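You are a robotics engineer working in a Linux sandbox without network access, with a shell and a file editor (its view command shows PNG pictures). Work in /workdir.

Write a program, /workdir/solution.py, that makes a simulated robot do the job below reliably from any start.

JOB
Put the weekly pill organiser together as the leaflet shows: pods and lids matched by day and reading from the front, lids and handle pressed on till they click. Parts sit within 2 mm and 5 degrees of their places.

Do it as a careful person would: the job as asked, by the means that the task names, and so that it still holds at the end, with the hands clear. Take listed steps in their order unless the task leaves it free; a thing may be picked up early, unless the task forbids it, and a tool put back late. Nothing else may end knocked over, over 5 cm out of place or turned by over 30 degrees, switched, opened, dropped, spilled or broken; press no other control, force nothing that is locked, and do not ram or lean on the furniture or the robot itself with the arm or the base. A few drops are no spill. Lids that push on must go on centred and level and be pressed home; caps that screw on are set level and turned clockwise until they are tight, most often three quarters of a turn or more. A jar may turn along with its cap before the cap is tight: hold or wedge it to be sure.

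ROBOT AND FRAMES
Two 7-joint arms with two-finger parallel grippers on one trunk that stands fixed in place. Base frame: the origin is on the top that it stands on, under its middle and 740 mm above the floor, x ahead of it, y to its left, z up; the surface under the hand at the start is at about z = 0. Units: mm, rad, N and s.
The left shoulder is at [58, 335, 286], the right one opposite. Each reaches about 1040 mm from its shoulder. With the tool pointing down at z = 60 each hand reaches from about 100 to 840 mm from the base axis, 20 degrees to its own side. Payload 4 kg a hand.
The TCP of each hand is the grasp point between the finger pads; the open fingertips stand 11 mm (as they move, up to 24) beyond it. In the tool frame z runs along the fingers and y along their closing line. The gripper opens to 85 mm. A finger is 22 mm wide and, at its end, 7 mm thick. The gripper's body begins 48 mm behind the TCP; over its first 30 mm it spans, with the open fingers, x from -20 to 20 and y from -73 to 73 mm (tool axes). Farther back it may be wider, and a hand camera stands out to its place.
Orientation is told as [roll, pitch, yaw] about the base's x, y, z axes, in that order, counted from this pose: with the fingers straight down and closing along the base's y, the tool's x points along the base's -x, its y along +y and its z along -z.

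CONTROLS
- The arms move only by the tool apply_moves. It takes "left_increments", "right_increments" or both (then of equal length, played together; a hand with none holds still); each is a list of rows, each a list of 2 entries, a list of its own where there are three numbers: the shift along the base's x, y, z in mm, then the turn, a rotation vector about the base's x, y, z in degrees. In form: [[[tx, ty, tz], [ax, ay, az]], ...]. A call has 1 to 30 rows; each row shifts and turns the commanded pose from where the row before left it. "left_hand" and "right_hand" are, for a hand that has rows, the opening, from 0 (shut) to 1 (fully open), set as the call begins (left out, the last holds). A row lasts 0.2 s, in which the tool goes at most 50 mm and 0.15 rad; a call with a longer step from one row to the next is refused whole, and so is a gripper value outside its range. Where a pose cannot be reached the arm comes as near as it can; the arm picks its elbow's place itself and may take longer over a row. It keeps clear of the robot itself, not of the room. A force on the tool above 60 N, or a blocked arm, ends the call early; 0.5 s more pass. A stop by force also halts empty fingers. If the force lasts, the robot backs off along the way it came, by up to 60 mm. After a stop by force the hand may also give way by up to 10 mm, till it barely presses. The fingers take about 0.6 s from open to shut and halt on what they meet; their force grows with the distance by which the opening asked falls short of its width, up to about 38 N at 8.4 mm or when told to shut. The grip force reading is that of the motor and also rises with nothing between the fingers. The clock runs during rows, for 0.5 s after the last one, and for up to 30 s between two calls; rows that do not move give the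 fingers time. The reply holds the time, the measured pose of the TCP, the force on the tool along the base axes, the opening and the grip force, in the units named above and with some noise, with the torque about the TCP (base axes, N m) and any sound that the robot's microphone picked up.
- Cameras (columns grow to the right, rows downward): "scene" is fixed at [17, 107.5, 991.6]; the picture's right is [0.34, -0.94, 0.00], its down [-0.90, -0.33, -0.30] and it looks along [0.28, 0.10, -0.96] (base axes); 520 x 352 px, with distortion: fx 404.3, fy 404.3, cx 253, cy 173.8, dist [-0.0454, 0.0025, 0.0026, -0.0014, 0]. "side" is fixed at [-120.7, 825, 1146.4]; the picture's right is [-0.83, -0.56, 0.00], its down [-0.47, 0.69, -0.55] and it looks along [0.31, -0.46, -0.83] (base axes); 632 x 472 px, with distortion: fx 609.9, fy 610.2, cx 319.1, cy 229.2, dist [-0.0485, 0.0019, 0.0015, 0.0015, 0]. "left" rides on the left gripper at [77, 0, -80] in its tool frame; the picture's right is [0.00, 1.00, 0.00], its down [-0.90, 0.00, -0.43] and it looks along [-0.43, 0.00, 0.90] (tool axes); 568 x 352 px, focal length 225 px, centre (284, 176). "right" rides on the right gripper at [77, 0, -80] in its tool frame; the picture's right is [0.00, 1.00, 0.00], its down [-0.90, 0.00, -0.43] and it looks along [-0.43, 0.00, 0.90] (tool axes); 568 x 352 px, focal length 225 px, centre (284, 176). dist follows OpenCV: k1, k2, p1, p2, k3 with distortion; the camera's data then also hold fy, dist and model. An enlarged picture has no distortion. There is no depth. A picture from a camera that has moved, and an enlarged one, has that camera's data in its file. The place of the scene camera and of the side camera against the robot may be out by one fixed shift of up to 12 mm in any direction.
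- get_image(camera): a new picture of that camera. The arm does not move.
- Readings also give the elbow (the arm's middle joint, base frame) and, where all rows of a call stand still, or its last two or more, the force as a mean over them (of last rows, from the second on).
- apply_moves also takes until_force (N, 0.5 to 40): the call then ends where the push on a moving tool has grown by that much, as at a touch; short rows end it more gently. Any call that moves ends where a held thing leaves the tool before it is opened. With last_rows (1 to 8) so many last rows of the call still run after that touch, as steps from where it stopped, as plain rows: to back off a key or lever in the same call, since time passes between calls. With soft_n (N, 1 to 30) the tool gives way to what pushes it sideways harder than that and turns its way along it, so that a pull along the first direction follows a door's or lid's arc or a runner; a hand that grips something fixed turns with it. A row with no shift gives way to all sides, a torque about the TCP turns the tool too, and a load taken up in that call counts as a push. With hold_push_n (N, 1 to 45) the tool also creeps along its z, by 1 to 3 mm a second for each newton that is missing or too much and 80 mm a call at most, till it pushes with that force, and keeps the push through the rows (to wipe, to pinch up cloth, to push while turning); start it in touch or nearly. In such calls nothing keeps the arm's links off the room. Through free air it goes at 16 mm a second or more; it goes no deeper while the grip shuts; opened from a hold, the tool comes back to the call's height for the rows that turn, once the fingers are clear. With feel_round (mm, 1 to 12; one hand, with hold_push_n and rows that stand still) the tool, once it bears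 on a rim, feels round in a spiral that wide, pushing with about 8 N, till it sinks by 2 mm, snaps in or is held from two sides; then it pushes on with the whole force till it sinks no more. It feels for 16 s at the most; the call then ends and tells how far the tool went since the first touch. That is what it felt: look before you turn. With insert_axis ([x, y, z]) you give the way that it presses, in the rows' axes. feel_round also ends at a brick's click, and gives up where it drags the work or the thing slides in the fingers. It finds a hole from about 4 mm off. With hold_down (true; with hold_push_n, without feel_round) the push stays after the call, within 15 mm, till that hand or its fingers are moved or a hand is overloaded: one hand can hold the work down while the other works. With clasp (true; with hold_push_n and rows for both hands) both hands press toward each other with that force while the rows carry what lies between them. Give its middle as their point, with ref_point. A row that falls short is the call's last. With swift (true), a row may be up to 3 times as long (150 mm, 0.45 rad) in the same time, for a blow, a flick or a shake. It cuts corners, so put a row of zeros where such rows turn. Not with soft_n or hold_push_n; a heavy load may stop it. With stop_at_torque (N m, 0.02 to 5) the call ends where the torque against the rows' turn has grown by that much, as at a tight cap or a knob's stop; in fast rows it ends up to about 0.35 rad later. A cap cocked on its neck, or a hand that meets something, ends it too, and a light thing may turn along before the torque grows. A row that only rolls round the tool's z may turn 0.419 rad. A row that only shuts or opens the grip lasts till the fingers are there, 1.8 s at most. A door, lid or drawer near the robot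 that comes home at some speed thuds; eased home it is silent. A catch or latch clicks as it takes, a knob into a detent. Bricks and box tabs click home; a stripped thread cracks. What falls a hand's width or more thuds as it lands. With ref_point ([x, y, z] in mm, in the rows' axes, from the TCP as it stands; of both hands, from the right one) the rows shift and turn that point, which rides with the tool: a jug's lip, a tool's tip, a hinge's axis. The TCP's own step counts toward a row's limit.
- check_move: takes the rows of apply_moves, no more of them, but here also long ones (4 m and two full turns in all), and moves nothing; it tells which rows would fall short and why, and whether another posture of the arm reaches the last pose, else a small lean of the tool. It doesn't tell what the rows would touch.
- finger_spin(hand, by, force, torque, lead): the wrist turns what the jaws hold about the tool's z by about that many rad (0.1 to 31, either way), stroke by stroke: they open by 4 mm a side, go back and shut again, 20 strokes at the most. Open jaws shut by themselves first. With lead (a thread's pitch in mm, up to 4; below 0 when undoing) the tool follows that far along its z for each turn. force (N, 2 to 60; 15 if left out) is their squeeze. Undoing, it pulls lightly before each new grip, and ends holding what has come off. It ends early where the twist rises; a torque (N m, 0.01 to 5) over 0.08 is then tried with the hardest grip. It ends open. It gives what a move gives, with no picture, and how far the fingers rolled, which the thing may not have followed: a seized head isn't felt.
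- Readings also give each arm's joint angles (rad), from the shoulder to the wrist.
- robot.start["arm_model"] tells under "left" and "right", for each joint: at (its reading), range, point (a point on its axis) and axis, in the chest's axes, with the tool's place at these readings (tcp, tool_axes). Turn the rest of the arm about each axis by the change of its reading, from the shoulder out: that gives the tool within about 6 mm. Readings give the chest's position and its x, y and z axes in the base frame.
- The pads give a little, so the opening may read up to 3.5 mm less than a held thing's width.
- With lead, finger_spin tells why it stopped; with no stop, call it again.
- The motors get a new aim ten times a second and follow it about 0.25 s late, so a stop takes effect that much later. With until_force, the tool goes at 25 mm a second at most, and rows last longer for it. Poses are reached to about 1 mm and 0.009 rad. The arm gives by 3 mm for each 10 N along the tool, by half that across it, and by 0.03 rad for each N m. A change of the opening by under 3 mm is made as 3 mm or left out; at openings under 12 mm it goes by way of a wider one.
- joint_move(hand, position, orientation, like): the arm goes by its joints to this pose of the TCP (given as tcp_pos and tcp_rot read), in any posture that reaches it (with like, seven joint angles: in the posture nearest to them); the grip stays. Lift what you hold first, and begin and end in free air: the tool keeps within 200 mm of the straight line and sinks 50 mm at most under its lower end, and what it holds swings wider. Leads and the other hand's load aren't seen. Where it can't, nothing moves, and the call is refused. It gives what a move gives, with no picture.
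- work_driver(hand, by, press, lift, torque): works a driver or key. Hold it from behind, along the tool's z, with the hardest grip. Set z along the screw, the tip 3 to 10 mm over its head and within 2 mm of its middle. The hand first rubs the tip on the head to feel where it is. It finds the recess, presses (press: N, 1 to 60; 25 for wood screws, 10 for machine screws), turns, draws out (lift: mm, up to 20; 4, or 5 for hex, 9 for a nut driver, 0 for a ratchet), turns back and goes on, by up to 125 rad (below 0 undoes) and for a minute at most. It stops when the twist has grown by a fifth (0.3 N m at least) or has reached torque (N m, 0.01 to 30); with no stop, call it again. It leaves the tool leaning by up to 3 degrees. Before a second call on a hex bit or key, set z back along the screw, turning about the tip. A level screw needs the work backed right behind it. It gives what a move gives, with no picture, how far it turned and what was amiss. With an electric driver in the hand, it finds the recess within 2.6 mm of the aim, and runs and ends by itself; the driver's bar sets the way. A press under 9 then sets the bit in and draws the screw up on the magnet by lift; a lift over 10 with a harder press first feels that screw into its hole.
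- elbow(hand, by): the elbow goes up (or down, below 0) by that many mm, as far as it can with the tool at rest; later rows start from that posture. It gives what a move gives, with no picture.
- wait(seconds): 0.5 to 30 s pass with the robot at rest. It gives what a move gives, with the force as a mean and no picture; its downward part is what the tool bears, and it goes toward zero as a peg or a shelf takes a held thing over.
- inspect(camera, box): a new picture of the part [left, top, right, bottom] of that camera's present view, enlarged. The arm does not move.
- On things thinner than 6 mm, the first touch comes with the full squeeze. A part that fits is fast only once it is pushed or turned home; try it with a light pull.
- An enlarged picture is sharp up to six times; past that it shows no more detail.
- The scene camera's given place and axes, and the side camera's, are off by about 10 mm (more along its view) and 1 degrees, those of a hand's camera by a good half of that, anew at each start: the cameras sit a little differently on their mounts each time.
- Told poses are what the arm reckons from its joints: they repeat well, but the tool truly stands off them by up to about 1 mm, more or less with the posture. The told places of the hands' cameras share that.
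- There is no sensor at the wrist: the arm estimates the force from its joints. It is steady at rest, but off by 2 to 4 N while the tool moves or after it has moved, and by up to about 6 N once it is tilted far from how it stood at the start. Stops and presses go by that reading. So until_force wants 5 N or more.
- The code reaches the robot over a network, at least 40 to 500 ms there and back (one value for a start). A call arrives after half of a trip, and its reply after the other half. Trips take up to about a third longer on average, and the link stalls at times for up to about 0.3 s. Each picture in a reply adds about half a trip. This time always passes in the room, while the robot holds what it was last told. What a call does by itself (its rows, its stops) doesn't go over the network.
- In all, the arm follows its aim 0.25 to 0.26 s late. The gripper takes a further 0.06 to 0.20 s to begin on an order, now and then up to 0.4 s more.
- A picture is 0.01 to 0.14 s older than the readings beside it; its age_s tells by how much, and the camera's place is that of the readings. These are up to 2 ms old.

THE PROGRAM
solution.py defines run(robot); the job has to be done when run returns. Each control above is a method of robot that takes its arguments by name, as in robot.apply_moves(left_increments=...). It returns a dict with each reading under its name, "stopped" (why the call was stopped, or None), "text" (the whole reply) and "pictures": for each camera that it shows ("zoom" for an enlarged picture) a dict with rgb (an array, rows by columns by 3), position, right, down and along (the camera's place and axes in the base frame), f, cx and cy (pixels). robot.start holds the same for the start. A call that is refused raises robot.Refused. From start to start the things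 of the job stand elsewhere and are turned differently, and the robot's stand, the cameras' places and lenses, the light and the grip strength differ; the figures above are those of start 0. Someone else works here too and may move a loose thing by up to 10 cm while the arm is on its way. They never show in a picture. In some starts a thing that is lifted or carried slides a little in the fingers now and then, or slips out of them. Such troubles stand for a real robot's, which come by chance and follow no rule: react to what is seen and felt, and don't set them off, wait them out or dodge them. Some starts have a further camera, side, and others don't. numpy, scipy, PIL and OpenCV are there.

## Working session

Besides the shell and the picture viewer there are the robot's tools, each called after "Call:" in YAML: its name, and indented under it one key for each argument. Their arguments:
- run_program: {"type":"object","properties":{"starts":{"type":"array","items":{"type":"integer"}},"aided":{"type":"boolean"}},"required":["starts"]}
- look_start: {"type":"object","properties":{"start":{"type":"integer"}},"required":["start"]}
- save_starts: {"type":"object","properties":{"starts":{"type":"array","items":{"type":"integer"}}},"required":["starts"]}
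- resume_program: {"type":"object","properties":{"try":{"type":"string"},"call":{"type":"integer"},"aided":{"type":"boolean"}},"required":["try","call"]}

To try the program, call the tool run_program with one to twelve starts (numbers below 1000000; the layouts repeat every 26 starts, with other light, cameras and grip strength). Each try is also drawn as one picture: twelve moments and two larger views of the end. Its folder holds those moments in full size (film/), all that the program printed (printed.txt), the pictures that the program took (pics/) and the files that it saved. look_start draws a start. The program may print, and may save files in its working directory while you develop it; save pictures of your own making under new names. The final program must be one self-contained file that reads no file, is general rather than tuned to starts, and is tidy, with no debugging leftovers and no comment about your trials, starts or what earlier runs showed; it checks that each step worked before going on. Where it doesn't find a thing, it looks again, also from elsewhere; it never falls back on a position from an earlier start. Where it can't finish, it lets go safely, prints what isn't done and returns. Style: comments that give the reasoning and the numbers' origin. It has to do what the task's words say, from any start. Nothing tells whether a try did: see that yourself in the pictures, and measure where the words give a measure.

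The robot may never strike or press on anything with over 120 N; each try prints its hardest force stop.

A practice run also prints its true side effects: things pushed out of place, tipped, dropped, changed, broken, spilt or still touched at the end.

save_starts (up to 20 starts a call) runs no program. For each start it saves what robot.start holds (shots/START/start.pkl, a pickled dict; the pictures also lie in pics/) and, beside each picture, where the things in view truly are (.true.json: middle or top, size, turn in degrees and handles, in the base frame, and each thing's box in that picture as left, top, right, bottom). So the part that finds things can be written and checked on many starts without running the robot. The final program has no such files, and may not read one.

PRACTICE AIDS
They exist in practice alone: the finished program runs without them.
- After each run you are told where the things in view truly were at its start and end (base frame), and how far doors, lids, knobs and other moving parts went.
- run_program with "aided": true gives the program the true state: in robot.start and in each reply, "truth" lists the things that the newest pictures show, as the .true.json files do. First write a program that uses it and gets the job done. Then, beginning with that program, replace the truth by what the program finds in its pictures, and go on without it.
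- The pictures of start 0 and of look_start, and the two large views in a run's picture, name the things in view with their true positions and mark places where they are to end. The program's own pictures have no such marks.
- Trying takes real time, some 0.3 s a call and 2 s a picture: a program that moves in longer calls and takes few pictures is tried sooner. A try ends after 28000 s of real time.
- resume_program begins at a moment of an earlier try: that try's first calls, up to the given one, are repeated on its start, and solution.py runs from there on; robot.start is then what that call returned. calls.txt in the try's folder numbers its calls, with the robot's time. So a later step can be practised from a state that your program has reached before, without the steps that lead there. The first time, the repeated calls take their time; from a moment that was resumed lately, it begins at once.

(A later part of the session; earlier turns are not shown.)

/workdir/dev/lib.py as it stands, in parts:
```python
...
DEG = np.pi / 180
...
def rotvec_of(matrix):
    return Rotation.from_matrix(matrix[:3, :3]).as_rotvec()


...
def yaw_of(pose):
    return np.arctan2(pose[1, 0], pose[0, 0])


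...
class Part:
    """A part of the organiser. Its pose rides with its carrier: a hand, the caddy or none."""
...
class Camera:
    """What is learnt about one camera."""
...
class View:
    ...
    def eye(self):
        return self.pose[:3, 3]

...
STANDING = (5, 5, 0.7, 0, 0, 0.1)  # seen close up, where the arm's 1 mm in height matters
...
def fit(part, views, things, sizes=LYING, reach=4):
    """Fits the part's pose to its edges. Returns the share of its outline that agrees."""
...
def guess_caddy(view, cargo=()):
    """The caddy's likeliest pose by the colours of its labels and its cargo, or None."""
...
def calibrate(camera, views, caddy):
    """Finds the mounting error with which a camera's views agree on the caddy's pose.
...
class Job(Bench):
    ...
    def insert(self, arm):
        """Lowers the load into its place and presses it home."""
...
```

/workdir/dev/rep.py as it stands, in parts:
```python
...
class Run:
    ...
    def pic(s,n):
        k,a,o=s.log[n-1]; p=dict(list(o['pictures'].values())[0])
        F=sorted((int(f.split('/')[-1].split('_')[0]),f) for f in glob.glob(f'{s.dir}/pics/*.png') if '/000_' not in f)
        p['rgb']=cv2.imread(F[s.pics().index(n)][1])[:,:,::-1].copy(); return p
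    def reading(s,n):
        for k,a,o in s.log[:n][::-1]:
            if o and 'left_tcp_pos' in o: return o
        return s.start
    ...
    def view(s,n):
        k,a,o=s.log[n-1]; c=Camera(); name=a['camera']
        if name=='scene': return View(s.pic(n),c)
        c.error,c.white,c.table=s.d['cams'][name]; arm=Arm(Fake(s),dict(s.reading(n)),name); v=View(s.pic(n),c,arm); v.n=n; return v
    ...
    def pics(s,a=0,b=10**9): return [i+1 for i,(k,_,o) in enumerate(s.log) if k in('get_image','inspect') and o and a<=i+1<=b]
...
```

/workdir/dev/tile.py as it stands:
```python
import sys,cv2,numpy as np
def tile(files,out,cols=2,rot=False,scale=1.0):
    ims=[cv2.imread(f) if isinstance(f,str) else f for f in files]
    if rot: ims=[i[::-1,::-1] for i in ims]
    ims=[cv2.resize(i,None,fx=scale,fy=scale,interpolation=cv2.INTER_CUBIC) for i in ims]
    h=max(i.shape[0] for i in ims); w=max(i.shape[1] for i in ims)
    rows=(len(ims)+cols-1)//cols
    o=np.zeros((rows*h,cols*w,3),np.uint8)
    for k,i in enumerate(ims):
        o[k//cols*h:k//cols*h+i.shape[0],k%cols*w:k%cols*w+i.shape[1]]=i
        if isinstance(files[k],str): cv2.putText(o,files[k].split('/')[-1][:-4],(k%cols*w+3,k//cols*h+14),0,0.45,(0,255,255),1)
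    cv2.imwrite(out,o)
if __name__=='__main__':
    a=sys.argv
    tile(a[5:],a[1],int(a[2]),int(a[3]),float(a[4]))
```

```bash
cd /workdir/dev; cat src/70_job.py; cat debug.py; cat build.sh; cat rep.py
```

```text
# -------------------------------------------------------------------- the job

# Where each hand looks from (y to its own side): first, and when something is missing.
SURVEY = ((220, 570), (540, 400), (560, 80), (230, 130))
FURTHER = ((400, -100), (100, 80), (520, 250), (420, 650), (50, 620))
SURE = 0.6  # the agreement from which a fit counts; wrong places reach about 0.5
# Stopped this high above its seat, a part stands on the rim; inside it stops at 0 to 1.5 mm.
RIM = {"pod": 5, "lid": 2.8, "handle": 6}
PRESS = {"pod": 10, "lid": 28, "handle": 38}  # push fits take up to 24 N


class Job(Bench):
    """Finds the parts and puts them together."""

    def tour(self, spots):
        """Yields pictures from high above these spots, by either hand."""
        for arm in list(self.arms):
            self.engage(arm)
            for x, y in spots:
                if self.station(arm, x, arm.side * y):
                    yield arm.look()

    def survey(self):
        """Maps the table, calibrates the hand cameras and finds the parts."""
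        overhead = Camera()
        views = [arm.first_view for arm in self.arms]
        # Uncalibrated, the scene camera may be 30 mm off on the table, a hand's 15 mm.
        self.room.carve(View(self.robot.start["pictures"]["scene"], overhead), 12)
        for view in views:
            self.room.carve(view, 8)
        self.room.explain(trunk_distance, 35)
        for spots in (SURVEY, FURTHER):
            for view in self.tour(spots):
                views.append(view)
                self.room.carve(view, 8)
            for arm in self.arms:
                calibrate(arm.camera, views, self.caddy)
            if self.caddy.local is not None:
                break
        else:
            raise Trouble("the caddy is nowhere to be seen")
        for arm in list(self.arms):
            views += self.circle_caddy(arm, (190, 140, 190))
            self.room.carve(View(self.robot.get_image(camera="scene")["pictures"]["scene"],
                                 overhead), 12)
            if calibrate(arm.camera, views, self.caddy) < 2:
                raise Trouble(f"the {arm.name} camera can't be calibrated on the caddy")
        for view in views:
            self.room.carve(view)
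        self.room.explain(self.caddy.distance)
        for part in self.parts[-1:] + self.parts[:-1]:  # tall things first: they hide low ones
            self.find(part, views[2:])
        for part in self.parts[-1:] + self.parts[:-1]:
            if part.in_doubt:
                self.seek(part)
        for arm in list(self.arms):  # with the handle's place known, the hands may come lower
            calibrate(arm.camera, views + self.circle_caddy(arm, (75, 75, 75)), self.caddy)

    def circle_caddy(self, arm, heights):
        """Pictures of the caddy with the hand turned in different directions.

        The camera's mounting error turns with the hand and the caddy doesn't.
        """
        views = []

        def new(view):
            return all(gap(view.told, other.told)[1] > 80 * DEG for other in views)

        labels = apply(self.caddy.pose, [label.mean(0) for label in LABELS[2:5]])
        for height in heights:
            if self.face(arm, labels, height, new, self.caddy):
                views.append(arm.look())
        return views

    def find(self, part, views):
        """Searches whole pictures for a part that is the right way up on the table."""
        finder = {"caddy": find_caddy, "handle": find_handle}.get(part.kind, find_coloured)
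        return self.adopt(part, finder(part, views, self.things(part)))

    def adopt(self, part, places):
        """Settles on the best of a part's possible places, if any is good enough."""
        # Of things that look alike, the one nearest to the work is the part.
        near = self.caddy.pose if part.local is None else part.pose
        places = cheapest((gap(pose, near)[0] / 1200 - agreement, pose)
                          for agreement, pose in places if agreement > SURE)
        if places:
            part.pose, part.in_doubt = places[0][1], False
            self.room.explain(part.distance)
        return bool(places)

    def track(self, part, views, sizes=STANDING):
        """Refines a part's pose if the pictures show it about there."""
        before = part.pose
        if part.carrier is None and part.lies_flat:
            part.pose = part.grounded(before)
        shaded = part.carrier is not None  # pads and neighbours spoil some of its edges
        if fit(part, views, self.things(), sizes) > SURE - 0.05 - 0.1 * shaded:
            return True
        part.pose = before
        return False

    def search(self, part):
        """Yields pictures from where the hand is, round a part's last place, then all over."""
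        yield self.active.look()
        eyes = []
        for height in (200, 260, 260) * (part.local is not None):
            over = part.surroundings(0) * (1, 1, 0) + 50 * Z  # above the lids, which would hide it
            if arm := self.face_anew(over, height, eyes, part, apart=130):
                yield arm.look()
        yield from self.tour(SURVEY + FURTHER)

    def seek(self, part):
        """Finds a part anew. One that has been seen before may have fallen since."""
        views, tried = [], []
        for view in self.search(part):
            views = views[-3:] + [view]
            if part.local is None or part.kind == "caddy":
                found = self.find(part, [view])
            elif len(views) < 3:
                continue
            elif part.kind == "handle":
                found = self.find(part, views)
            else:
                found = self.examine(part, views, tried)
            if found:
                return
        raise Trouble(f"the {part.name} is nowhere to be seen")

    def examine(self, part, views, tried):
        """Looks from all sides at the likeliest spot not yet tried for a pod or lid."""
        others = self.things(part)
        points = grid(*[np.arange(-304, 305, 8)] * 2, (8, 20, 34, 48)).reshape(-1, 3)
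        nearness = 1 / (1 + (np.linalg.norm(points, axis=1) / 250) ** 2)
        points += part.centre * (1, 1, 0)
        shares = stray_share(part, views, others, points) * (self.free_around(points, part) > 3)
        for spot in tried:
            shares[np.linalg.norm(points - spot, axis=1) < 40] = 0
        if shares.max() < 0.15 or len(tried) >= 4:
            return False
        tried.append(spot := points[(shares * nearness).argmax()])

        def aslant(view):
            return 0.6 < unit(view.eye - spot)[2] < 0.88

        eyes, close = [], []
        for _ in range(4):
            if arm := self.face_anew(spot[None] + 5 * Z, 130, eyes, part, aslant, 150):
                close.append(arm.look(spot + corners(box(45, 45, 20))))
        if len(close) < 2:
            return False
        points = spot + grid(*[np.arange(-24, 25, 4)] * 3).reshape(-1, 3)
        shares = stray_share(part, close, others, points) * (self.free_around(points, part) > 3)
        return self.adopt(part, [find_fallen(part, points[shares.argmax()], close, others)])

    def face_anew(self, points, height, eyes, part, wanted=lambda view: True, apart=90):
        """Takes either camera to a place apart from the eyes so far; returns its arm."""
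        def good(view):
            sight = np.linspace(points.mean(0), view.eye, 12)[3:]
            return (wanted(view) and all(np.linalg.norm(view.eye - eye) > apart for eye in eyes)
                    and self.room.distance(sight).min() > 10)

        for arm in list(self.arms):
            if self.face(arm, points, height, good, part):
                eyes.append(arm.view_from(arm.pose).eye)
                return arm
        return None

    def notice(self, view):
        """Notes the loose parts that a picture no longer shows in their places."""
        for part in self.things(self.caddy):
            if (part.carrier is None and gap(view.pose, part.pose)[0] < 400
                    and view.sees(part.surroundings(0), self.things(part)).sum() > 3
                    and self.room.distance(np.linspace(part.centre, view.eye, 20)).min() > 10
                    and not colour_matches(part, [view], self.things())):
                part.lose()

    def locate_caddy(self, view):
        """Measures the caddy afresh: it is loose, and each arm sees it a little elsewhere."""
        if not (self.track(self.caddy, [view]) or self.find(self.caddy, [view])):
            self.caddy.lose()
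            raise Trouble("the caddy is no longer where it was")

    def read(self, part):
        """Looks closely at a pod or lid and turns its pose so that the front is right."""
        def shows_print(view):
            toward = unit(apply(inverse(part.pose), view.eye))
            return abs(toward[1]) > 0.4 if part.kind == "pod" else toward[2] > 0.75

        eyes, misses = [], 0
        while len(eyes) < 5 and misses < 2:
            points = apply(part.pose, grid([-14, 0, 14], [-26, 26], [16]).reshape(-1, 3))
            if not (arm := self.face_anew(points, 170, eyes, part, shows_print)):
                break
            if part.carrier:
                self.locate_caddy(arm.look())
            view = arm.look(part.surroundings(12))
            if not self.track(part, [view]) or detail_on_top(part, [view], self.things()) < PLAIN:
                misses += 1
            elif vote := front_vote(part, view, self.things()):
                part.pose = part.pose @ flat(0, 0, 0, np.pi * (vote < 0))
                part.was_read = True
                return True
        return False

    def take(self, arm, part, grip):
        """Grips a part, with a last look just before the fingers go down."""
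        def give_up(why):
            part.lose()
            raise Trouble(why)

        self.engage(arm)
        planned, views = part.pose, []
        way = way_in(planned @ grip.tool)
        hover = shifted(planned @ grip.tool, way * APPROACH)
        arm.set_opening(grip.width + grip.room)
        if part.kind == "handle":  # neither of its ends shows from above its middle
            self.go_to_first(arm, (shifted(hover, s * planned[:3, 0]) for s in (90, -90, 60, -60)))
            views.append(arm.look())
        self.travel(arm, hover)
        views.append(arm.look())
        self.notice(views[-1])
        if part.in_doubt or not self.track(part, views) or gap(part.pose, planned)[0] > 8:
            give_up(f"the {part.name} is no longer where it was")
        if part.lies_flat:
            part.pose = part.grounded(part.pose)
        goal = part.pose @ grip.tool
        arm.follow([shifted(goal, way * (APPROACH if part.up[2] < 1 else BITE[part.kind] + 8))], step=12)
        if arm.lower(goal) > 2.5:
            give_up("the fingers met something on their way down")
        arm.set_opening(0)
        if abs(arm.opening - grip.width) > 4:
            give_up(f"the fingers shut to {arm.opening:.0f} mm on the {part.name}")
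        part.hand_to(arm)
        arm.load, arm.span = part, arm.opening
        # The pads have centred and squared it.
        rotation, pinched = grip.tool[:3, :3].T, apply(grip.tool, PADS)
        rotation = turn(np.cross(rotation @ nearest_axis(rotation[1]), Y)) @ rotation
        part.local = frame(apply(part.local, pinched) * (1, 0, 1), rotation) @ frame(-pinched)

    def measure_load(self, arm, view):
        """Fits the load's pose in the fingers; tells whether it could."""
        part, taken = arm.load, arm.load.pose
        if not self.track(part, [view], SLID):
            return False
        # One picture tells depth and pitch to 0.7 mm and 1 degree: less than the grip does.
        sunk, pitched = abs((part.pose - taken)[2, 3]), gap(taken, part.pose)[1]
        if sunk < (3 if part.kind == "handle" else 1.5) and pitched < 2.5 * DEG:
            part.pose = taken
            self.track(part, [view], GRIPPED)
        return True

    def release(self, arm, carrier):
        part, arm.load = arm.load, None
        part.hand_to(carrier)
        arm.set_opening(arm.opening + FINGER_ROOM)
        arm.back_off(-APPROACH * arm.aim[:3, 2])

    def set_down(self, arm, spot):
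        """Puts the load on the table, which it finds by touch."""
        part = arm.load
        self.travel(arm, shifted(spot @ inverse(part.local), Z * APPROACH))
        measured = self.measure_load(arm, arm.look(part.surroundings(8)))
        goal = spot @ inverse(part.local)
        arm.follow([shifted(goal, Z * (15 if measured else APPROACH))], step=12)
        left = arm.lower(shifted(goal, -2 * Z))
        self.release(arm, None)
        part.pose = part.grounded(part.pose)
        if left > 6 or not measured:
            part.lose()

    def line_up(self, arm):
        """Holds the load over its place, measures both and returns the tool's pose at the seat."""
        part = arm.load
        pod = self.parts[part.day] if part.kind == "lid" else None

        def goal():
            seat = self.caddy.pose @ part.seat
            if pod:  # it has a little play in its bay
                seat = flat(*pod.centre[:2], seat[2, 3], yaw_of(pod.pose))
            return seat @ inverse(part.local)

        for _ in range(4):
            expected = goal()
            aside = -20 * unit(expected[:3, 0] * (1, 1, 0)) * bool(pod)  # to uncover the pod
            self.travel(arm, shifted(expected, Z * APPROACH + aside))
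            whole = close = arm.look()
            if part.day is not None:
                close = arm.look(np.concatenate([p.surroundings(6) for p in (part, pod) if p]))
            if not self.measure_load(arm, close):
                raise Trouble(f"the {part.name} has shifted in the fingers")
            if pod and front_vote(part, close, self.things()) < 0:
                part.was_read = False
                raise Trouble(f"the {part.name} is held back to front")
            self.locate_caddy(whole)
            if pod:
                pod.local = pod.seat
                self.track(pod, [close], (1, 1, 0, 0, 0, 0.02))
            if gap(expected, goal())[0] < 5 and gap(expected, goal())[1] < 4 * DEG:
                return goal()
        raise Trouble(f"the {part.name} can't be lined up with its place")

    def insert(self, arm):
        """Lowers the load into its place and presses it home."""
        part, snaps = arm.load, arm.snaps

        def above():
            return arm.pose[2, 3] - goal[2, 3]

        def home():
            return above() < 3 if part.kind == "pod" else arm.snaps > snaps

        for _ in range(3):
            goal = self.line_up(arm)
            arm.follow([shifted(goal, Z * APPROACH)],
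                       [shifted(goal, Z * (12 if part.kind == "lid" else 22))], step=12)
            arm.lower(shifted(goal, -3 * Z))
            # A light push takes it off a chamfer; on the rim the hand has to feel round.
            for feel in (False, True, False):
                if home():
                    break
                if feel:
                    arm.press(PRESS[part.kind], feel_round=3)
                else:
                    arm.press(PRESS[part.kind if above() < RIM[part.kind] else "pod"])
            if home():
                self.release(arm, self.caddy)
                return
            too_deep = above() < -8
            arm.back_off(Z * APPROACH, 20)
            if too_deep and part.kind == "lid":
                self.parts[part.day].lose()
                raise Trouble(f"there is no pod under the {part.name}")
        raise Trouble(f"the {part.name} doesn't go in")

    def check_pod(self, pod):
        """A pod doesn't click: looks whether it stays in its bay and reads from the front."""
        pod.local = pod.seat
        if not (seen := self.read(pod)):  # something may hide both its ends
            self.face(self.active, pod.centre[None] + 16 * Z, 150)
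            self.locate_caddy(view := self.active.look())
            seen = self.track(pod, [view])
        distance, angle = gap(pod.local, pod.seat)
        if not seen or distance > 3 or angle > 5 * DEG:
            pod.lose()
            raise Trouble(f"the {pod.name} doesn't sit right")
        pod.local = pod.seat

    def next_plan(self, part):
        """The next carry that brings a part nearer to its seat."""
        planner = Planner(self, part)
        if not part.stands:
            plan = planner.to_table()
        elif part.day is not None and not (part.was_read or self.read(part)):
            part.lose()
            raise Trouble(f"the {part.name}'s print can't be read")
        elif not (plan := planner.to_seat()) and not planner.seat_is_open():
            plan = planner.to_clear(planner.seat) or Planner(self, self.caddy).to_slide(
                lambda pose: self.free_around(apply(pose @ part.seat, [130 * Z]))[0])
        plan = plan or planner.to_clear(part.pose)
        if not plan:
            raise Trouble(f"no grip on the {part.name} is free")
        return plan

    def advance(self, part):
        """Makes one carry for a part's sake."""
        for lost in [self.caddy] + self.parts:
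            if lost.in_doubt:
                self.seek(lost)
        part, arm, grip, spot = self.next_plan(part)
        self.take(arm, part, grip)
        if part is self.caddy:
            arm.follow([shifted(spot @ inverse(part.local), Z)], step=5)
            self.release(arm, None)
            return
        arm.back_off(way_in(arm.aim) * APPROACH, 20)
        if spot is not None:
            self.set_down(arm, spot)
        else:
            self.insert(arm)
            if part.kind == "pod":
                self.check_pod(part)

    def to_do(self):
        return [part for part in self.parts if part.carrier is not self.caddy]

    def assemble(self):
        """Puts the parts in, in the leaflet's order, and starts over on one that goes wrong."""
        tally = Counter()
        while self.to_do():
            part = self.to_do()[0]
            tally[part] += 1
            if tally[part] > 20:
                raise Trouble(f"the {part.name} gets no nearer to its place")
            try:
                self.advance(part)
            except (Trouble, self.robot.Refused) as trouble:
                print(f"{part.name}: {trouble}")
                self.let_go(self.active)
                tally[part, str(trouble)] += 1
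                if tally[part, str(trouble)] > 3:
                    raise

    def let_go(self, arm):
        """Leaves the hand empty and in free air, whatever went wrong."""
        with suppress(Trouble):
            if arm.load and arm.load is not self.caddy:
                if plan := Planner(self, arm.load).to_table():
                    self.set_down(arm, plan.spot)
        if part := arm.load:
            arm.load = None
            part.lose()
        if part or arm.pose[2, 3] < 100:
            arm.set_opening(arm.opening + FINGER_ROOM)
            arm.back_off(Z * APPROACH)


def run(robot):
    job = Job(robot)
    try:
        job.survey()
        job.assemble()
        print("The organiser is together.")
    except (Trouble, robot.Refused) as trouble:
        print(f"Stopped: {trouble}. Not in place:", ", ".join(part.name for part in job.to_do()))
    with suppress(Trouble, robot.Refused):
        job.park(job.active)


# ---- practice only
import pickle as _pk, traceback as _tb, time as _time
_run = run
_LOG = []
class _Rec:
    def __init__(s, r): s.r = r; s.start = r.start; s.Refused = r.Refused; s.n = 0
    def __getattr__(s, k):
        f = getattr(s.r, k)
        def g(**a):
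            s.n += 1
            try: o = f(**a)
            except s.Refused as e:
                print('REFUSED', s.n, k, e); _LOG.append((k, a, None)); raise
            q = dict(o); q['pictures'] = {c: {x: y for x, y in p.items() if x != 'rgb'} for c, p in (o.get('pictures') or {}).items()}
            _LOG.append((k, a, q))
            for l in o['text'].split('\n'):
                if (l.startswith('heard') and 'snap' not in l) or (k == 'apply_moves' and ('out of reach' in l or (l.startswith('stopped') and 'as was asked' not in l and 'it sank and' not in l))): print('  !', s.n, l[:200])
            return o
        return g
_EV = []
_fit = fit
_SC = [0]
def fit(*a, **k):
    _SC[0] = _fit(*a, **k); return _SC[0]
_track = Job.track
def _tr(self, part, views, sizes=STANDING, *a, **k):
    b = part.pose
    snap = [(t.kind, t.day, t.pose) for t in self.things()]
    ok = _track(self, part, views, sizes, *a, **k)
    d = inverse(b @ frame(part.middle)) @ part.pose @ frame(part.middle)
    _EV.append(dict(n=self.robot.n, kind=part.kind, day=part.day, sizes=sizes, ok=ok, score=_SC[0], before=b, after=part.pose, things=snap,
                    views=[(v.n, v.camera.error, v.camera.white, v.fingers) for v in views]))
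    if (sizes is SLID and (abs(d[:3, 3]).max() > 1.2 or abs(rotvec_of(d)).max() > 2.5 * DEG)) or not ok: print('   track', self.robot.n, part.name, 'SLID' * (sizes is SLID), ok, round(_SC[0], 2), d[:3, 3].round(2), (rotvec_of(d) / DEG).round(2))
    return ok
Job.track = _tr
_look = Arm.look
def _lk(self, *a, **k):
    v = _look(self, *a, **k); v.n = self.robot.n; return v
Arm.look = _lk
_ff = find_fallen
_FF = []
def find_fallen(part, centre, views, things):
    a, T = _ff(part, centre, views, things)
    name = 'red orange yellow green blue purple pink'.split()[part.day] + (' day pod' if part.kind == 'pod' else ' pod lid')
    tr = [t for _, _, o in _LOG[-12:] if o for t in (o.get('truth') or []) if isinstance(t, dict) and t.get('name') == name]
    _FF.append(dict(kind=part.kind, day=part.day, centre=centre, views=[v.n for v in views], things=[(t.kind, t.day, t.pose) for t in things], pose=T, score=a, truth=tr[-1:]))
    print('   fallen', views[-1].n, part.name, round(a, 2), apply(T, part.middle).round(0), 'up', T[2, :3].round(2), [(t['centre'], t['tilt']) for t in tr[-1:]])
    return a, T
DROP = 0
_rng = np.random.default_rng()
_travel = Job.travel
_N = {}
def _tv(self, arm, goal):
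    p = arm.load
    if p and _rng.random() < DROP * (p.kind == 'handle' and 9 or 1) and not _N.get(p.name):
        _N[p.name] = 1
        for _ in range(20):
            g = shifted(goal, np.r_[_rng.normal(size=2) * _rng.choice([5, 20, 60]), _rng.uniform(0, 30)]) @ frame(rotation=turn(Y * _rng.normal() * .3 * (p.kind != 'handle') + Z * _rng.normal() * .3))
            if self.go_to_first(arm, [g]):
                arm.load = None; p.lose(); arm.set_opening(70); raise Trouble('DROPPED for practice')
    _travel(self, arm, goal)
Job.travel = _tv
_np = Job.next_plan
def _npl(self, part):
    p = _np(self, part); print(p.part.name, p.arm.name, p.grip.width, round(p.grip.cost), p.spot is not None and p.spot[:2, 3], p.arm.readings["t"]); return p
Job.next_plan = _npl
_G = [None]
_lu = Job.line_up
def _lup(self, arm):
    _G[0] = None; g = _lu(self, arm); _G[0] = g, arm.load, arm.snaps; return g
Job.line_up = _lup
def _rep(arm, what):
    g, p, s = _G[0]; print('   ' + what, p.name, round(arm.pose[2, 3] - g[2, 3], 2), arm.snaps - s, (arm.pose - g)[:2, 3].round(2))
_lo = Arm.lower
def _low(self, goal):
    o = _lo(self, goal)
    if _G[0] and self.load is _G[0][1] and gap(goal, _G[0][0])[0] < 4: _rep(self, 'touch')
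    return o
Arm.lower = _low
_pr = Arm.press
def _prs(self, f, **k):
    _pr(self, f, **k); _rep(self, 'felt' if k else 'pressed')
Arm.press = _prs
_sv = Job.survey
_X = {}
def _s(self):
    _sv(self)
    _X.update(taken=np.packbits(self.room.taken), poses=[(t.kind, t.day, t.pose) for t in self.things()], cams={a.name: (a.camera.error, a.camera.white, a.camera.table) for a in self.arms})
    print('survey', self.robot.n, self.arms[0].readings['t'], 'missing', [p.name for p in self.parts if p.local is None])
Job.survey = _s
def run(robot):
    r = _Rec(robot); t = _time.process_time()
    try: _run(r)
    except Exception: print(_tb.format_exc())
    import collections
    print('END', dict(collections.Counter(k for k, _, _ in _LOG)), 'cpu', round(_time.process_time() - t))
    st = dict(robot.start); st['pictures'] = {c: {x: y for x, y in p.items() if x != 'rgb'} for c, p in st['pictures'].items()}
    _pk.dump(dict(start=st, log=_LOG, ev=_EV, ff=_FF, **_X), open('log.pkl', 'wb'))
    print('\n' * 2500)
#!/bin/bash
# lib: only dev/lib.py; final: clean solution; default: with debug hooks
cd /workdir; cat dev/src/*.py > dev/lib.py; python3 -c "import ast;ast.parse(open('dev/lib.py').read())" || exit 1
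case "$1" in lib) ;; final) cp dev/lib.py solution.py;; *) cat dev/lib.py dev/debug.py | sed "s/^DROP = 0/DROP = ${1:-0}/" > solution.py;; esac
import pickle,sys,glob,time
sys.path.insert(0,'/workdir/dev')
from vis import *
import lib
class Stop(Exception): pass
class Run:
    def __init__(s,name):
        s.dir=sorted(glob.glob(f'/workdir/runs/*{name}'))[-1]; s.s=int(s.dir.split('start')[-1])
        s.d=pickle.load(open(s.dir+'/log.pkl','rb')); s.log=s.d['log']; s.ev=s.d['ev']
        s.start=s.d.get('start') or pickle.load(open(f'/workdir/shots/{s.s}/start.pkl','rb'))
        for c,p in s.start['pictures'].items():
            if 'rgb' not in p: p['rgb']=cv2.imread(f'{s.dir}/pics/000_{c}.png')[:,:,::-1].copy()
    def pic(s,n):
        k,a,o=s.log[n-1]; p=dict(list(o['pictures'].values())[0])
        F=sorted((int(f.split('/')[-1].split('_')[0]),f) for f in glob.glob(f'{s.dir}/pics/*.png') if '/000_' not in f)
        p['rgb']=cv2.imread(F[s.pics().index(n)][1])[:,:,::-1].copy(); return p
    def reading(s,n):
        for k,a,o in s.log[:n][::-1]:
            if o and 'left_tcp_pos' in o: return o
        return s.start
    def job(s,n=None):
        r=Fake(s); j=Job(r)
        for a in j.arms: a.camera.error,a.camera.white,a.camera.table=s.d['cams'][a.name]
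        j.room.taken=np.unpackbits(s.d['taken'])[:j.room.taken.size].reshape(j.room.taken.shape).astype(bool)
        poses=s.d['poses']
        if n:
            e=[e for e in s.ev if e['n']<=n]
            if e: poses=e[-1]['things']
            j.arms[0].readings.update(s.reading(n))
            for a in j.arms: a.aim=a.pose
        for k,d,T in poses:
            for p in [j.caddy]+j.parts:
                if (p.kind,p.day)==(k,d): p.pose=T; p.in_doubt=False
        return j
    def view(s,n):
        k,a,o=s.log[n-1]; c=Camera(); name=a['camera']
        if name=='scene': return View(s.pic(n),c)
        c.error,c.white,c.table=s.d['cams'][name]; arm=Arm(Fake(s),dict(s.reading(n)),name); v=View(s.pic(n),c,arm); v.n=n; return v
    def event(s,e):
        P=[]
        for k,d,T in e['things']:
            p=Part(k,d); p.pose=T; P.append(p)
            if (k,d)==(e['kind'],e['day']): me=p
        return me,P,[s.view(v[0]) for v in e['views']]
    def pics(s,a=0,b=10**9): return [i+1 for i,(k,_,o) in enumerate(s.log) if k in('get_image','inspect') and o and a<=i+1<=b]
class Fake:
    Refused=Stop
    def __init__(s,run): s.start=run.start
    def check_move(s,**k): return {'text':''}
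def roommap(j,k=5):
    j.room.distance(np.zeros((1,3))); solid=j.room.fields[0]<0
    h=np.where(solid.any(2),solid.shape[2]-solid[:,:,::-1].argmax(2),0)
    im=cv2.applyColorMap((h*9).astype(np.uint8),cv2.COLORMAP_JET); im[h==0]=255; im[j.room.fields[1]<0]//=3
    im=cv2.resize(im,None,fx=k,fy=k,interpolation=cv2.INTER_NEAREST)
    for p in j.things():
        q=(p.surroundings(0)[:,:2]-j.room.cells[0,0,0,:2])/10*k+k/2
        cv2.polylines(im,[cv2.convexHull(q[:,::-1].astype(np.int32))],True,(0,140,0),1)
    return im[::-1,::-1][8*k:-10*k]
```

```bash
cd /workdir; ls runs | tail -20; d=$(ls -d runs/015_start32); grep -v '^$' $d/printed.txt | head -80; ls $d; cat dev/vis.py | head -40; cat dev/show.py dev/brief.sh
```

```text
013_start4
013_start6
014_start11
014_start12
014_start15
014_start21
014_start7
014_start9
015_start26
015_start28
015_start30
015_start31
015_start32
015_start39
015_start45
015_start46
015_start47
015_start48
015_start49
015_start50
survey 77 149.8 missing []
MON pod left 50.0 35 [210. 120.] 166.1
   track 95 MON pod  False 0.48 [0. 0. 0.] [0. 0. 0.]
MON pod: the MON pod is no longer where it was
   fallen 116 MON pod 0.48 [143. 409.  14.] up [-0. -0.  1.] []
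   fallen 133 MON pod 0.39 [137. 412.  14.] up [-0.  0.  1.] []
   fallen 150 MON pod 0.44 [142. 407.  21.] up [-0.18  0.23  0.96] []
   fallen 166 MON pod 0.43 [136. 418.  15.] up [-0. -0. -1.] []
MON pod: the MON pod is nowhere to be seen
   fallen 243 MON pod 0.89 [136. 410.  14.] up [-0.  0.  1.] []
   track 246 MON pod  False 0.49 [-0.  0.  0.] [0. 0. 0.]
   track 249 MON pod  False 0.51 [-0.  0.  0.] [0. 0. 0.]
MON pod: the MON pod's print can't be read
   fallen 269 MON pod 0.46 [142. 415.  17.] up [-0.19 -0.03  0.98] []
   fallen 285 MON pod 0.39 [138. 406.  14.] up [0. 0. 1.] []
   fallen 300 MON pod 0.54 [140. 408.  18.] up [0.04 0.14 0.99] []
   fallen 316 MON pod 0.57 [134. 411.  13.] up [-0.  0.  1.] []
MON pod: the MON pod is nowhere to be seen
   fallen 394 MON pod 0.88 [136. 410.  14.] up [-0.  0.  1.] []
   track 397 MON pod  False 0.47 [-0.  0.  0.] [0. 0. 0.]
   track 400 MON pod  False 0.5 [-0.  0.  0.] [0. 0. 0.]
MON pod: the MON pod's print can't be read
   fallen 420 MON pod 0.52 [142. 417.  15.] up [-0.  0.  1.] []
   fallen 436 MON pod 0.39 [138. 407.  13.] up [-0. -0.  1.] []
   fallen 451 MON pod 0.45 [141. 411.  20.] up [-0.95  0.03  0.32] []
   fallen 467 MON pod 0.61 [134. 411.  13.] up [ 0. -0.  1.] []
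   track 470 MON pod  False 0.47 [ 0. -0.  0.] [0. 0. 0.]
   track 473 MON pod  False 0.48 [ 0. -0.  0.] [0. 0. 0.]
MON pod: the MON pod's print can't be read
   fallen 494 MON pod 0.63 [142. 408.  16.] up [-1.  0.  0.] []
MON pod left 50.0 0 [ 315. -255.] 829.7
   track 502 MON pod  False 0.46 [-0. -0. -0.] [0. 0. 0.]
MON pod: the MON pod is no longer where it was
   fallen 524 MON pod 0.59 [134. 415.  13.] up [-0. -0.  1.] []
   fallen 540 MON pod 0.57 [138. 416.  12.] up [-0.  0.  1.] []
   fallen 556 MON pod 0.57 [135. 414.  14.] up [-0. -0.  1.] []
   fallen 574 MON pod 0.41 [140. 408.  20.] up [-1.   -0.05  0.07] []
MON pod: the MON pod is nowhere to be seen
   fallen 657 MON pod 0.8 [136. 410.  13.] up [-0. -0.  1.] []
   track 660 MON pod  False 0.48 [-0. -0.  0.] [0. 0. 0.]
   track 663 MON pod  False 0.47 [-0. -0.  0.] [0. 0. 0.]
MON pod: the MON pod's print can't be read
Stopped: the MON pod's print can't be read. Not in place: MON pod, TUE pod, WED pod, THU pod, FRI pod, SAT pod, SUN pod, MON lid, TUE lid, WED lid, THU lid, FRI lid, SAT lid, SUN lid, handle
END {'check_move': 226, 'apply_moves': 227, 'joint_move': 8, 'get_image': 108, 'elbow': 7, 'inspect': 89} cpu 183
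calls.txt
film
film.png
log.pkl
pics
printed.txt
solution.py
import pickle,sys,time
sys.path.insert(0,'/workdir/dev')
from lib import *
from tile import tile
np.set_printoptions(precision=2,suppress=True,linewidth=170)
C='red orange yellow green blue purple pink'.split()
class FakeArm:
    def __init__(s,n): s.name=n; s.camera=Camera()
def load(s,calib=True):
    log,tr=pickle.load(open(f'/workdir/runs/007_start{s}/survey.pkl','rb'))
    arms={n:FakeArm(n) for n in('left','right')}; V=[]
    for p in log:
        a=arms[p['cam']]; a.pose=p['tool']; a.opening=p['opening']; v=View(p,a.camera,a); v.arm=a; v.tag=p['tag']; V.append(v)
    if calib:
        cal=pickle.load(open('/workdir/dev/cal.pkl','rb'))
        for a in arms.values(): a.camera.error,a.camera.white=cal[s,a.name]
    return arms,V,tr
def tname(p): return {'caddy':'pill caddy','handle':'caddy handle'}.get(p.kind) or C[p.day]+(' day pod' if p.kind=='pod' else ' pod lid')
def tpose(tr,p): t=tr[tname(p)]; return flat(*t['centre'][:2],0,t['yaw']*DEG)
def err(tr,p,pose=None):
    pose=p.pose if pose is None else pose; T=tpose(tr,p)
    return np.r_[(pose-T)[:2,3],wrap(2*(yaw_of(pose)-yaw_of(T)))/2/DEG]
def draw(v,parts,k=2,reach=1,things=None):
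    im=cv2.resize(v.picture['rgb'][:,:,::-1],None,fx=k,fy=k,interpolation=cv2.INTER_CUBIC)
    for p in parts:
        e=Edges(p,v,things or parts,reach)
        for u,w,f in zip(v.project(apply(p.pose,e.points)),e.pixels,e.found):
            cv2.circle(im,tuple(np.round((u+.5)*k-.5).astype(int).tolist()),1,(255,255,0) if f else (0,0,255),-1)
            if f: im[int(round((w[1]+.5)*k-.5))%im.shape[0],int(round((w[0]+.5)*k-.5))%im.shape[1]]=(255,0,255)
    return im
import sys; sys.path.insert(0,'/workdir/dev')
from rep import *
r=Run(sys.argv[1]); lo,hi=int(sys.argv[2]),int(sys.argv[3])
for i in range(lo-1,min(hi,len(r.log))):
    k,a,o=r.log[i]
    if o is None: print(i+1,k,'REFUSED'); continue
    if k in('apply_moves','elbow','joint_move'):
        n=a.get('hand') or [x for x in a if 'incre' in x][0].split('_')[0]
        rows=np.array(a.get(n+'_increments',[[[0]*3]*2]))
        print(i+1,k[:5],n[0],len(rows),rows.sum(0).ravel().round(1),{x:y for x,y in a.items() if 'incre' not in x},'->',o[n+'_tcp_pos'],o[n+'_tcp_rot'],'F',o[n+'_force'],'w',o[n+'_width'],[l[:110] for l in o['text'].split('\n') if not re.match('(left|right)[_ ]|chest|t:',l)])
    elif k=='check_move': print(i+1,'check',o['text'][:130])
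    else: print(i+1,k,a['camera'])
#!/bin/bash
# one-line-per-part digest of a run's printed text
for d in /workdir/runs/$1*; do echo "== $(basename $d)"; grep -v '^$' $d/printed.txt | python3 -c "
import sys,re
out=[];cur=''
for l in sys.stdin:
    l=l.rstrip()
    m=re.match(r'(\w+ \w+|handle|caddy) (left|right) ([\d.]+) (\d+) (.*) [\d.]+$',l)
    if m: cur+=' |'+(m[1][:2]+m[1][4])+m[2][0].upper()+(m[4] if m[4]!='0' else '')+('>' if m[5]!='False' else ''); continue
    m=re.match(r'   (touch|pressed|felt) \D*?(-?[\d.]+) (\d )?',l)
    if m: cur+=' '+m[1][0]+'%.1f'%float(m[2])+('*'*int(m[3]) if m[3] else ''); continue
    m=re.match(r'   track .*SLID True \S+ \[(.*?)\]',l)
    if m:
        z=float(m[1].split()[2]); cur+=' s%.1f'%z if abs(z)>1.2 else ''; continue
    m=re.match(r'   seated .*?\[(.*?)\] \[(.*?)\]',l)
    if m and 'UNSEEN' not in l and max(abs(float(x)) for x in m[1].split())<1.5 and max(abs(float(x)) for x in m[2].split())<3.5: continue
    if cur: print(cur); cur=''
    print(l[:170])
"; done
```

```bash
cd /workdir/dev; cat > /tmp/a.py <<'E'
import sys; sys.path.insert(0,'/workdir/dev')
from rep import *
import glob
for d in sorted(glob.glob('/workdir/runs/015_*')):
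    r=Run(d.split('/')[-1])
    print(d[-7:], *[f"{n} {c[0][:3,3].round(1)} {(rotvec_of(c[0])/DEG).round(2)}" for n,c in sorted(r.d['cams'].items())])
for name in ('015_start32','015_start48'):
  r=Run(name)
  for n in r.pics(0,80):
    cam=r.log[n-1][1]['camera']
    if cam=='scene': continue
    v=r.view(n); e=v.camera.error; 
    g1=guess_caddy(v)
    v.camera.error=np.eye(4)
    g=guess_caddy(v)
    f=lambda g: None if g is None else np.r_[g[:2,3],yaw_of(g)/DEG].round(1)
    print(n,cam,r.reading(n)['t'],v.eye.round(0),f(g),f(g1))
E
python3 /tmp/a.py
```

```text
start26 left [-2.3  2.5  1.1] [-0.54  0.58  0.12] right [1.9 1.3 3.2] [-0.18  0.11  0.16]
start28 left [-4.1 -1.7 -0.9] [-0.17  0.52 -0.  ] right [-2.3 -0.7 -7.2] [-0.31 -0.05 -0.85]
start30 left [  3.3   1.4 -11.9] [-0.6   0.16 -0.15] right [-0.3  2.4  3.6] [-0.25 -0.08  0.38]
start31 left [-2.6  8.4  2.7] [0.84 0.15 0.04] right [ 1.7 -3.3  0. ] [0.17 0.23 0.38]
start32 left [ 5.2  1.5 -1.1] [ 1.72 -0.17 -0.36] right [ 1.4 -1.1  6.5] [0.13 0.59 0.27]
start39 left [ 2.7 -1.6  9.1] [-0.29 -0.57 -0.03] right [  0.   -0.2 -13.9] [ 0.   -0.13  0.11]
start45 left [-3.6  2.2  4.4] [-0.23 -0.56  0.54] right [ 2.4 -1.4 -0.2] [-0.18 -0.19 -0.34]
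start46 left [-3.7 -0.2 -2.2] [0.13 0.17 0.03] right [1.8 0.2 4.1] [0.24 0.1  0.3 ]
start47 left [ 2.1 -1.4 -1.5] [0.37 0.03 0.12] right [-3.9  1.   3.9] [-0.61  0.28 -0.14]
start48 left [ 3.8 -7.5 13.4] [ 0.15 -0.27  0.48] right [ 0.6 -0.5 -5.7] [ 0.11 -0.22 -0.41]
start49 left [-0.4  3.2 -9.4] [-0.32  0.12  0.36] right [-3.4  0.9 10.8] [-0.05  0.43  0.68]
start50 left [ 4.4  1.  -6.3] [ 0.19 -0.2  -0.22] right [ 1.7 -4.6  5.7] [ 0.18 -0.14 -0.14]
6 left 14.8 [240. 616. 410.] [153.2 113.   89.7] [165.5 133.5  88.2]
9 left 18.8 [627. 411. 408.] [151.5 110.2  92.3] [179.3 115.3  93.1]
12 left 22.2 [618.  68. 410.] [148.9 118.   89.4] [169.8 107.5  89.1]
15 left 25.6 [304.  98. 410.] [149.9 119.   89.4] [156.5 104.3  89.7]
21 right 37.9 [ 376. -290.  409.] [144.1 136.   90.7] [150.3 116.3  90. ]
24 right 41.1 [ 626. -295.  410.] [136.2 133.9  89.1] [150.2 116.5  88.2]
27 right 44.1 [619. -68. 409.] [134.8 130.2  89.6] [151.  117.9  89.2]
30 right 47.6 [305. -97. 409.] [145.4 125.2  90.1] [151.7 117.1  90. ]
33 right 53.2 [203. 136. 269.] [151.7 120.1  90. ] [153.3 117.8  89.9]
36 right 58.0 [136. 198. 219.] [151.2 112.8  90.1] [153.7 117.8  90. ]
39 right 62.3 [156. 110. 268.] [154.9 111.8  90. ] [153.3 117.5  89.9]
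46 left 81.4 [181. 144. 268.] [157.3 118.5  89.6] [161.8 122.3  89.3]
49 left 86.7 [207. 117. 220.] [150.8 116.1  89.3] [155.9 111.6  89.6]
52 left 91.0 [180.  90. 270.] [152.6 122.   89.4] [148.6 114.9  89.7]
56 left 105.6 [182.  31. 154.] [113.7 170.2  90.1] [109.4 163.3  89.8]
60 left 112.1 [270. 118. 154.] [ 98.  179.5  90. ] [103.4 174.5  90.5]
63 left 116.5 [182. 144. 154.] [103.5 172.2  90.4] [106.7 175.2  91.3]
70 right 139.0 [157. 180. 156.] [ 99.7 183.4  91. ] [101.2 177.7  90.8]
74 right 145.5 [120. 190. 154.] [ 98.2 178.   90.9] [101.2 179.4  90.8]
77 right 149.8 [111. 152. 154.] [102.2 177.   91. ] [101.3 179.4  90.8]
80 right 157.6 [272. 364. 248.] None None
7 left 20.3 [241. 616. 408.] None None
10 left 24.6 [626. 411. 409.] None None
13 left 28.4 [619.  68. 409.] [ 239.9   23.8 -133.9] [ 258.7   25.3 -134. ]
16 left 32.2 [305.  96. 410.] [ 253.8   25.3 -133.6] [ 253.5   22.5 -134.2]
22 right 43.2 [ 368. -483.  409.] [ 259.2   19.1 -134.5] [ 259.1   27.3 -134. ]
25 right 47.0 [ 626. -410.  409.] [ 259.4   19.  -136.7] [ 256.    27.4 -135.8]
28 right 50.8 [619. -68. 409.] [ 259.2   25.1 -136.3] [ 256.2   29.2 -135.8]
31 right 54.5 [306. -96. 409.] [ 256.4   20.  -134.7] [ 256.1   25.8 -134.4]
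34 right 59.3 [251.  75. 269.] [ 257.1   24.8 -134.4] [ 257.3   26.7 -134.7]
38 right 66.8 [214.  66. 220.] [ 258.9   25.4 -134.9] [ 257.1   26.9 -134.5]
42 right 76.7 [236.  24. 269.] [ 255.1   28.4 -134.5] [ 257.2   26.6 -134.3]
51 left 100.7 [251.  70. 269.] [ 253.    25.5 -134.5] [ 256.   25. -135.]
54 left 105.5 [261.  32. 220.] [ 257.4   32.9 -134. ] [ 256.6   25.7 -134.6]
57 left 110.1 [225.  22. 270.] [ 263.    28.4 -134. ] [ 256.    25.4 -134.8]
61 left 122.2 [225.  22. 155.] None [ 257.    25.6 -134.4]
64 left 126.8 [260.  31. 154.] None [ 257.    25.9 -134.4]
68 left 134.0 [251.  67. 154.] None [ 257.2   25.6 -134.4]
75 right 156.5 [264.  47. 155.] [ 253.8   26.2 -134. ] [ 257.    27.1 -133.4]
78 right 161.2 [236.  74. 155.] [ 256.4   23.4 -135.4] [ 256.5   26.4 -135.3]
```

```bash
cd /workdir/dev; cat > /tmp/a.py <<'E'
import sys; sys.path.insert(0,'/workdir/dev')
from rep import *
r=Run('015_start32')
cam=Camera(); cam.white=r.d['cams']['left'][1]
V={}
for n in (6,9,12,15,46,49,52,56,60,63):
    v=r.view(n); v.camera=cam; V[n]=v
cad=Part('caddy')
print(calibrate(cam,[V[n] for n in (6,9,12,15,46,49,52)],cad), cam.error[:3,3], rotvec_of(cam.error)/DEG)
f=lambda g: None if g is None else np.r_[g[:3,3],yaw_of(g)/DEG].round(1)
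for n,v in V.items():
    cad.pose=g=guess_caddy(v)
    s=fit(cad,[v],[],STANDING,6)
    print(n,r.reading(n)['t'],f(g),f(cad.pose),s)
E
python3 /tmp/a.py; python3 show.py 015_start32 50 64; grep -n -i "someone\|moved" /workdir/runs/015_start32/*.txt | head
```

```text
5 [-0.5  -3.82 -1.3 ] [-0.05 -0.27 -0.38]
6 14.8 [154.6 118.8   0.   89.9] [153.8 119.5   0.3  89.5] 0.7903930131004366
9 18.8 [157.8 113.4   0.   92.8] [154.1 118.3   0.2  89.4] 0.7295918367346939
12 22.2 [154.6 117.1   0.   90.3] [154.3 118.    0.1  89.6] 0.8273092369477911
15 25.6 [154.8 114.3   0.   89.8] [154.5 118.3   0.1  89.8] 0.9375
46 81.4 [155.1 122.5   0.   89.8] [154.7 118.3  -0.2  89.7] 0.9699248120300752
49 86.7 [154.7 118.1   0.   89.6] [154.5 118.1   0.1  89.7] 0.9772727272727273
52 91.0 [154.7 118.2   0.   89.6] [154.8 117.9   0.   89.7] 0.9518518518518518
56 105.6 [114.8 165.7   0.   90.4] [114.7 165.8  -0.1  90.4] 0.9656357388316151
60 112.1 [101.7 180.3   0.   90.6] [101.9 180.2   0.1  90.5] 0.920704845814978
63 116.5 [102.  175.8   0.   90.6] [102.  180.3  -0.   90.6] 0.9515151515151515
50 check every row is in reach
51 apply l 14 [ 50.  50.  50.   0.  -0. -90.] {} -> [179.2, 166.8, 189.8] [0.002, 0.005, 1.573] F [-0.2, -0.1, -0.1] w 85.3 []
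52 get_image left
53 get_image scene
54 check every row is in reach
55 apply l 5 [   2.8  -58.8 -114.8    0.3   -0.1   -0.1] {} -> [182.3, 108.1, 74.9] [-0.007, -0.002, 1.572] F [-0.2, 1.6, -0.8] w 85.3 []
56 get_image left
57 check every row is in reach
58 apply l 14 [10. 10.  0.  0. -0. 90.] {} -> [192.7, 117.7, 75.0] [-0.004, -0.004, 3.14] F [1.0, 1.6, 0.3] w 85.3 []
59 elbow l 1 [0 0 0 0 0 0] {'hand': 'left', 'by': 37.09764786845062} -> [192.8, 118.3, 74.7] [-0.002, -0.004, 3.138] F [-1.4, -1.3, 2.2] w 85.3 []
60 get_image left
61 check every row is in reach
62 apply l 14 [-10.8 -50.3   0.3   0.1  -0.3  90.2] {} -> [182.7, 67.2, 74.3] [0.002, 0.003, -1.568] F [-1.5, 0.4, 2.4] w 85.3 []
63 get_image left
64 check every row is in reach
```

```bash
cd /workdir/dev; ls ../runs/015_start32/film; cat tile.py; cat > /tmp/a.py <<'E'
import sys; sys.path.insert(0,'/workdir/dev')
from rep import *
r=Run('015_start32')
ims=[r.pic(n)['rgb'][:,:,::-1] for n in (52,60,63,70)]
cv2.imwrite('a.png',np.vstack([np.hstack(ims[:2]),np.hstack(ims[2:])]))
E
python3 /tmp/a.py
```

```text
00_0s.png
01_44s.png
02_87s.png
03_135s.png
04_193s.png
05_278s.png
06_350s.png
07_489s.png
08_680s.png
09_841s.png
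10_984s.png
11_1102s.png
import sys,cv2,numpy as np
def tile(files,out,cols=2,rot=False,scale=1.0):
    ims=[cv2.imread(f) if isinstance(f,str) else f for f in files]
    if rot: ims=[i[::-1,::-1] for i in ims]
    ims=[cv2.resize(i,None,fx=scale,fy=scale,interpolation=cv2.INTER_CUBIC) for i in ims]
    h=max(i.shape[0] for i in ims); w=max(i.shape[1] for i in ims)
    rows=(len(ims)+cols-1)//cols
    o=np.zeros((rows*h,cols*w,3),np.uint8)
    for k,i in enumerate(ims):
        o[k//cols*h:k//cols*h+i.shape[0],k%cols*w:k%cols*w+i.shape[1]]=i
        if isinstance(files[k],str): cv2.putText(o,files[k].split('/')[-1][:-4],(k%cols*w+3,k//cols*h+14),0,0.45,(0,255,255),1)
    cv2.imwrite(out,o)
if __name__=='__main__':
    a=sys.argv
    tile(a[5:],a[1],int(a[2]),int(a[3]),float(a[4]))
```

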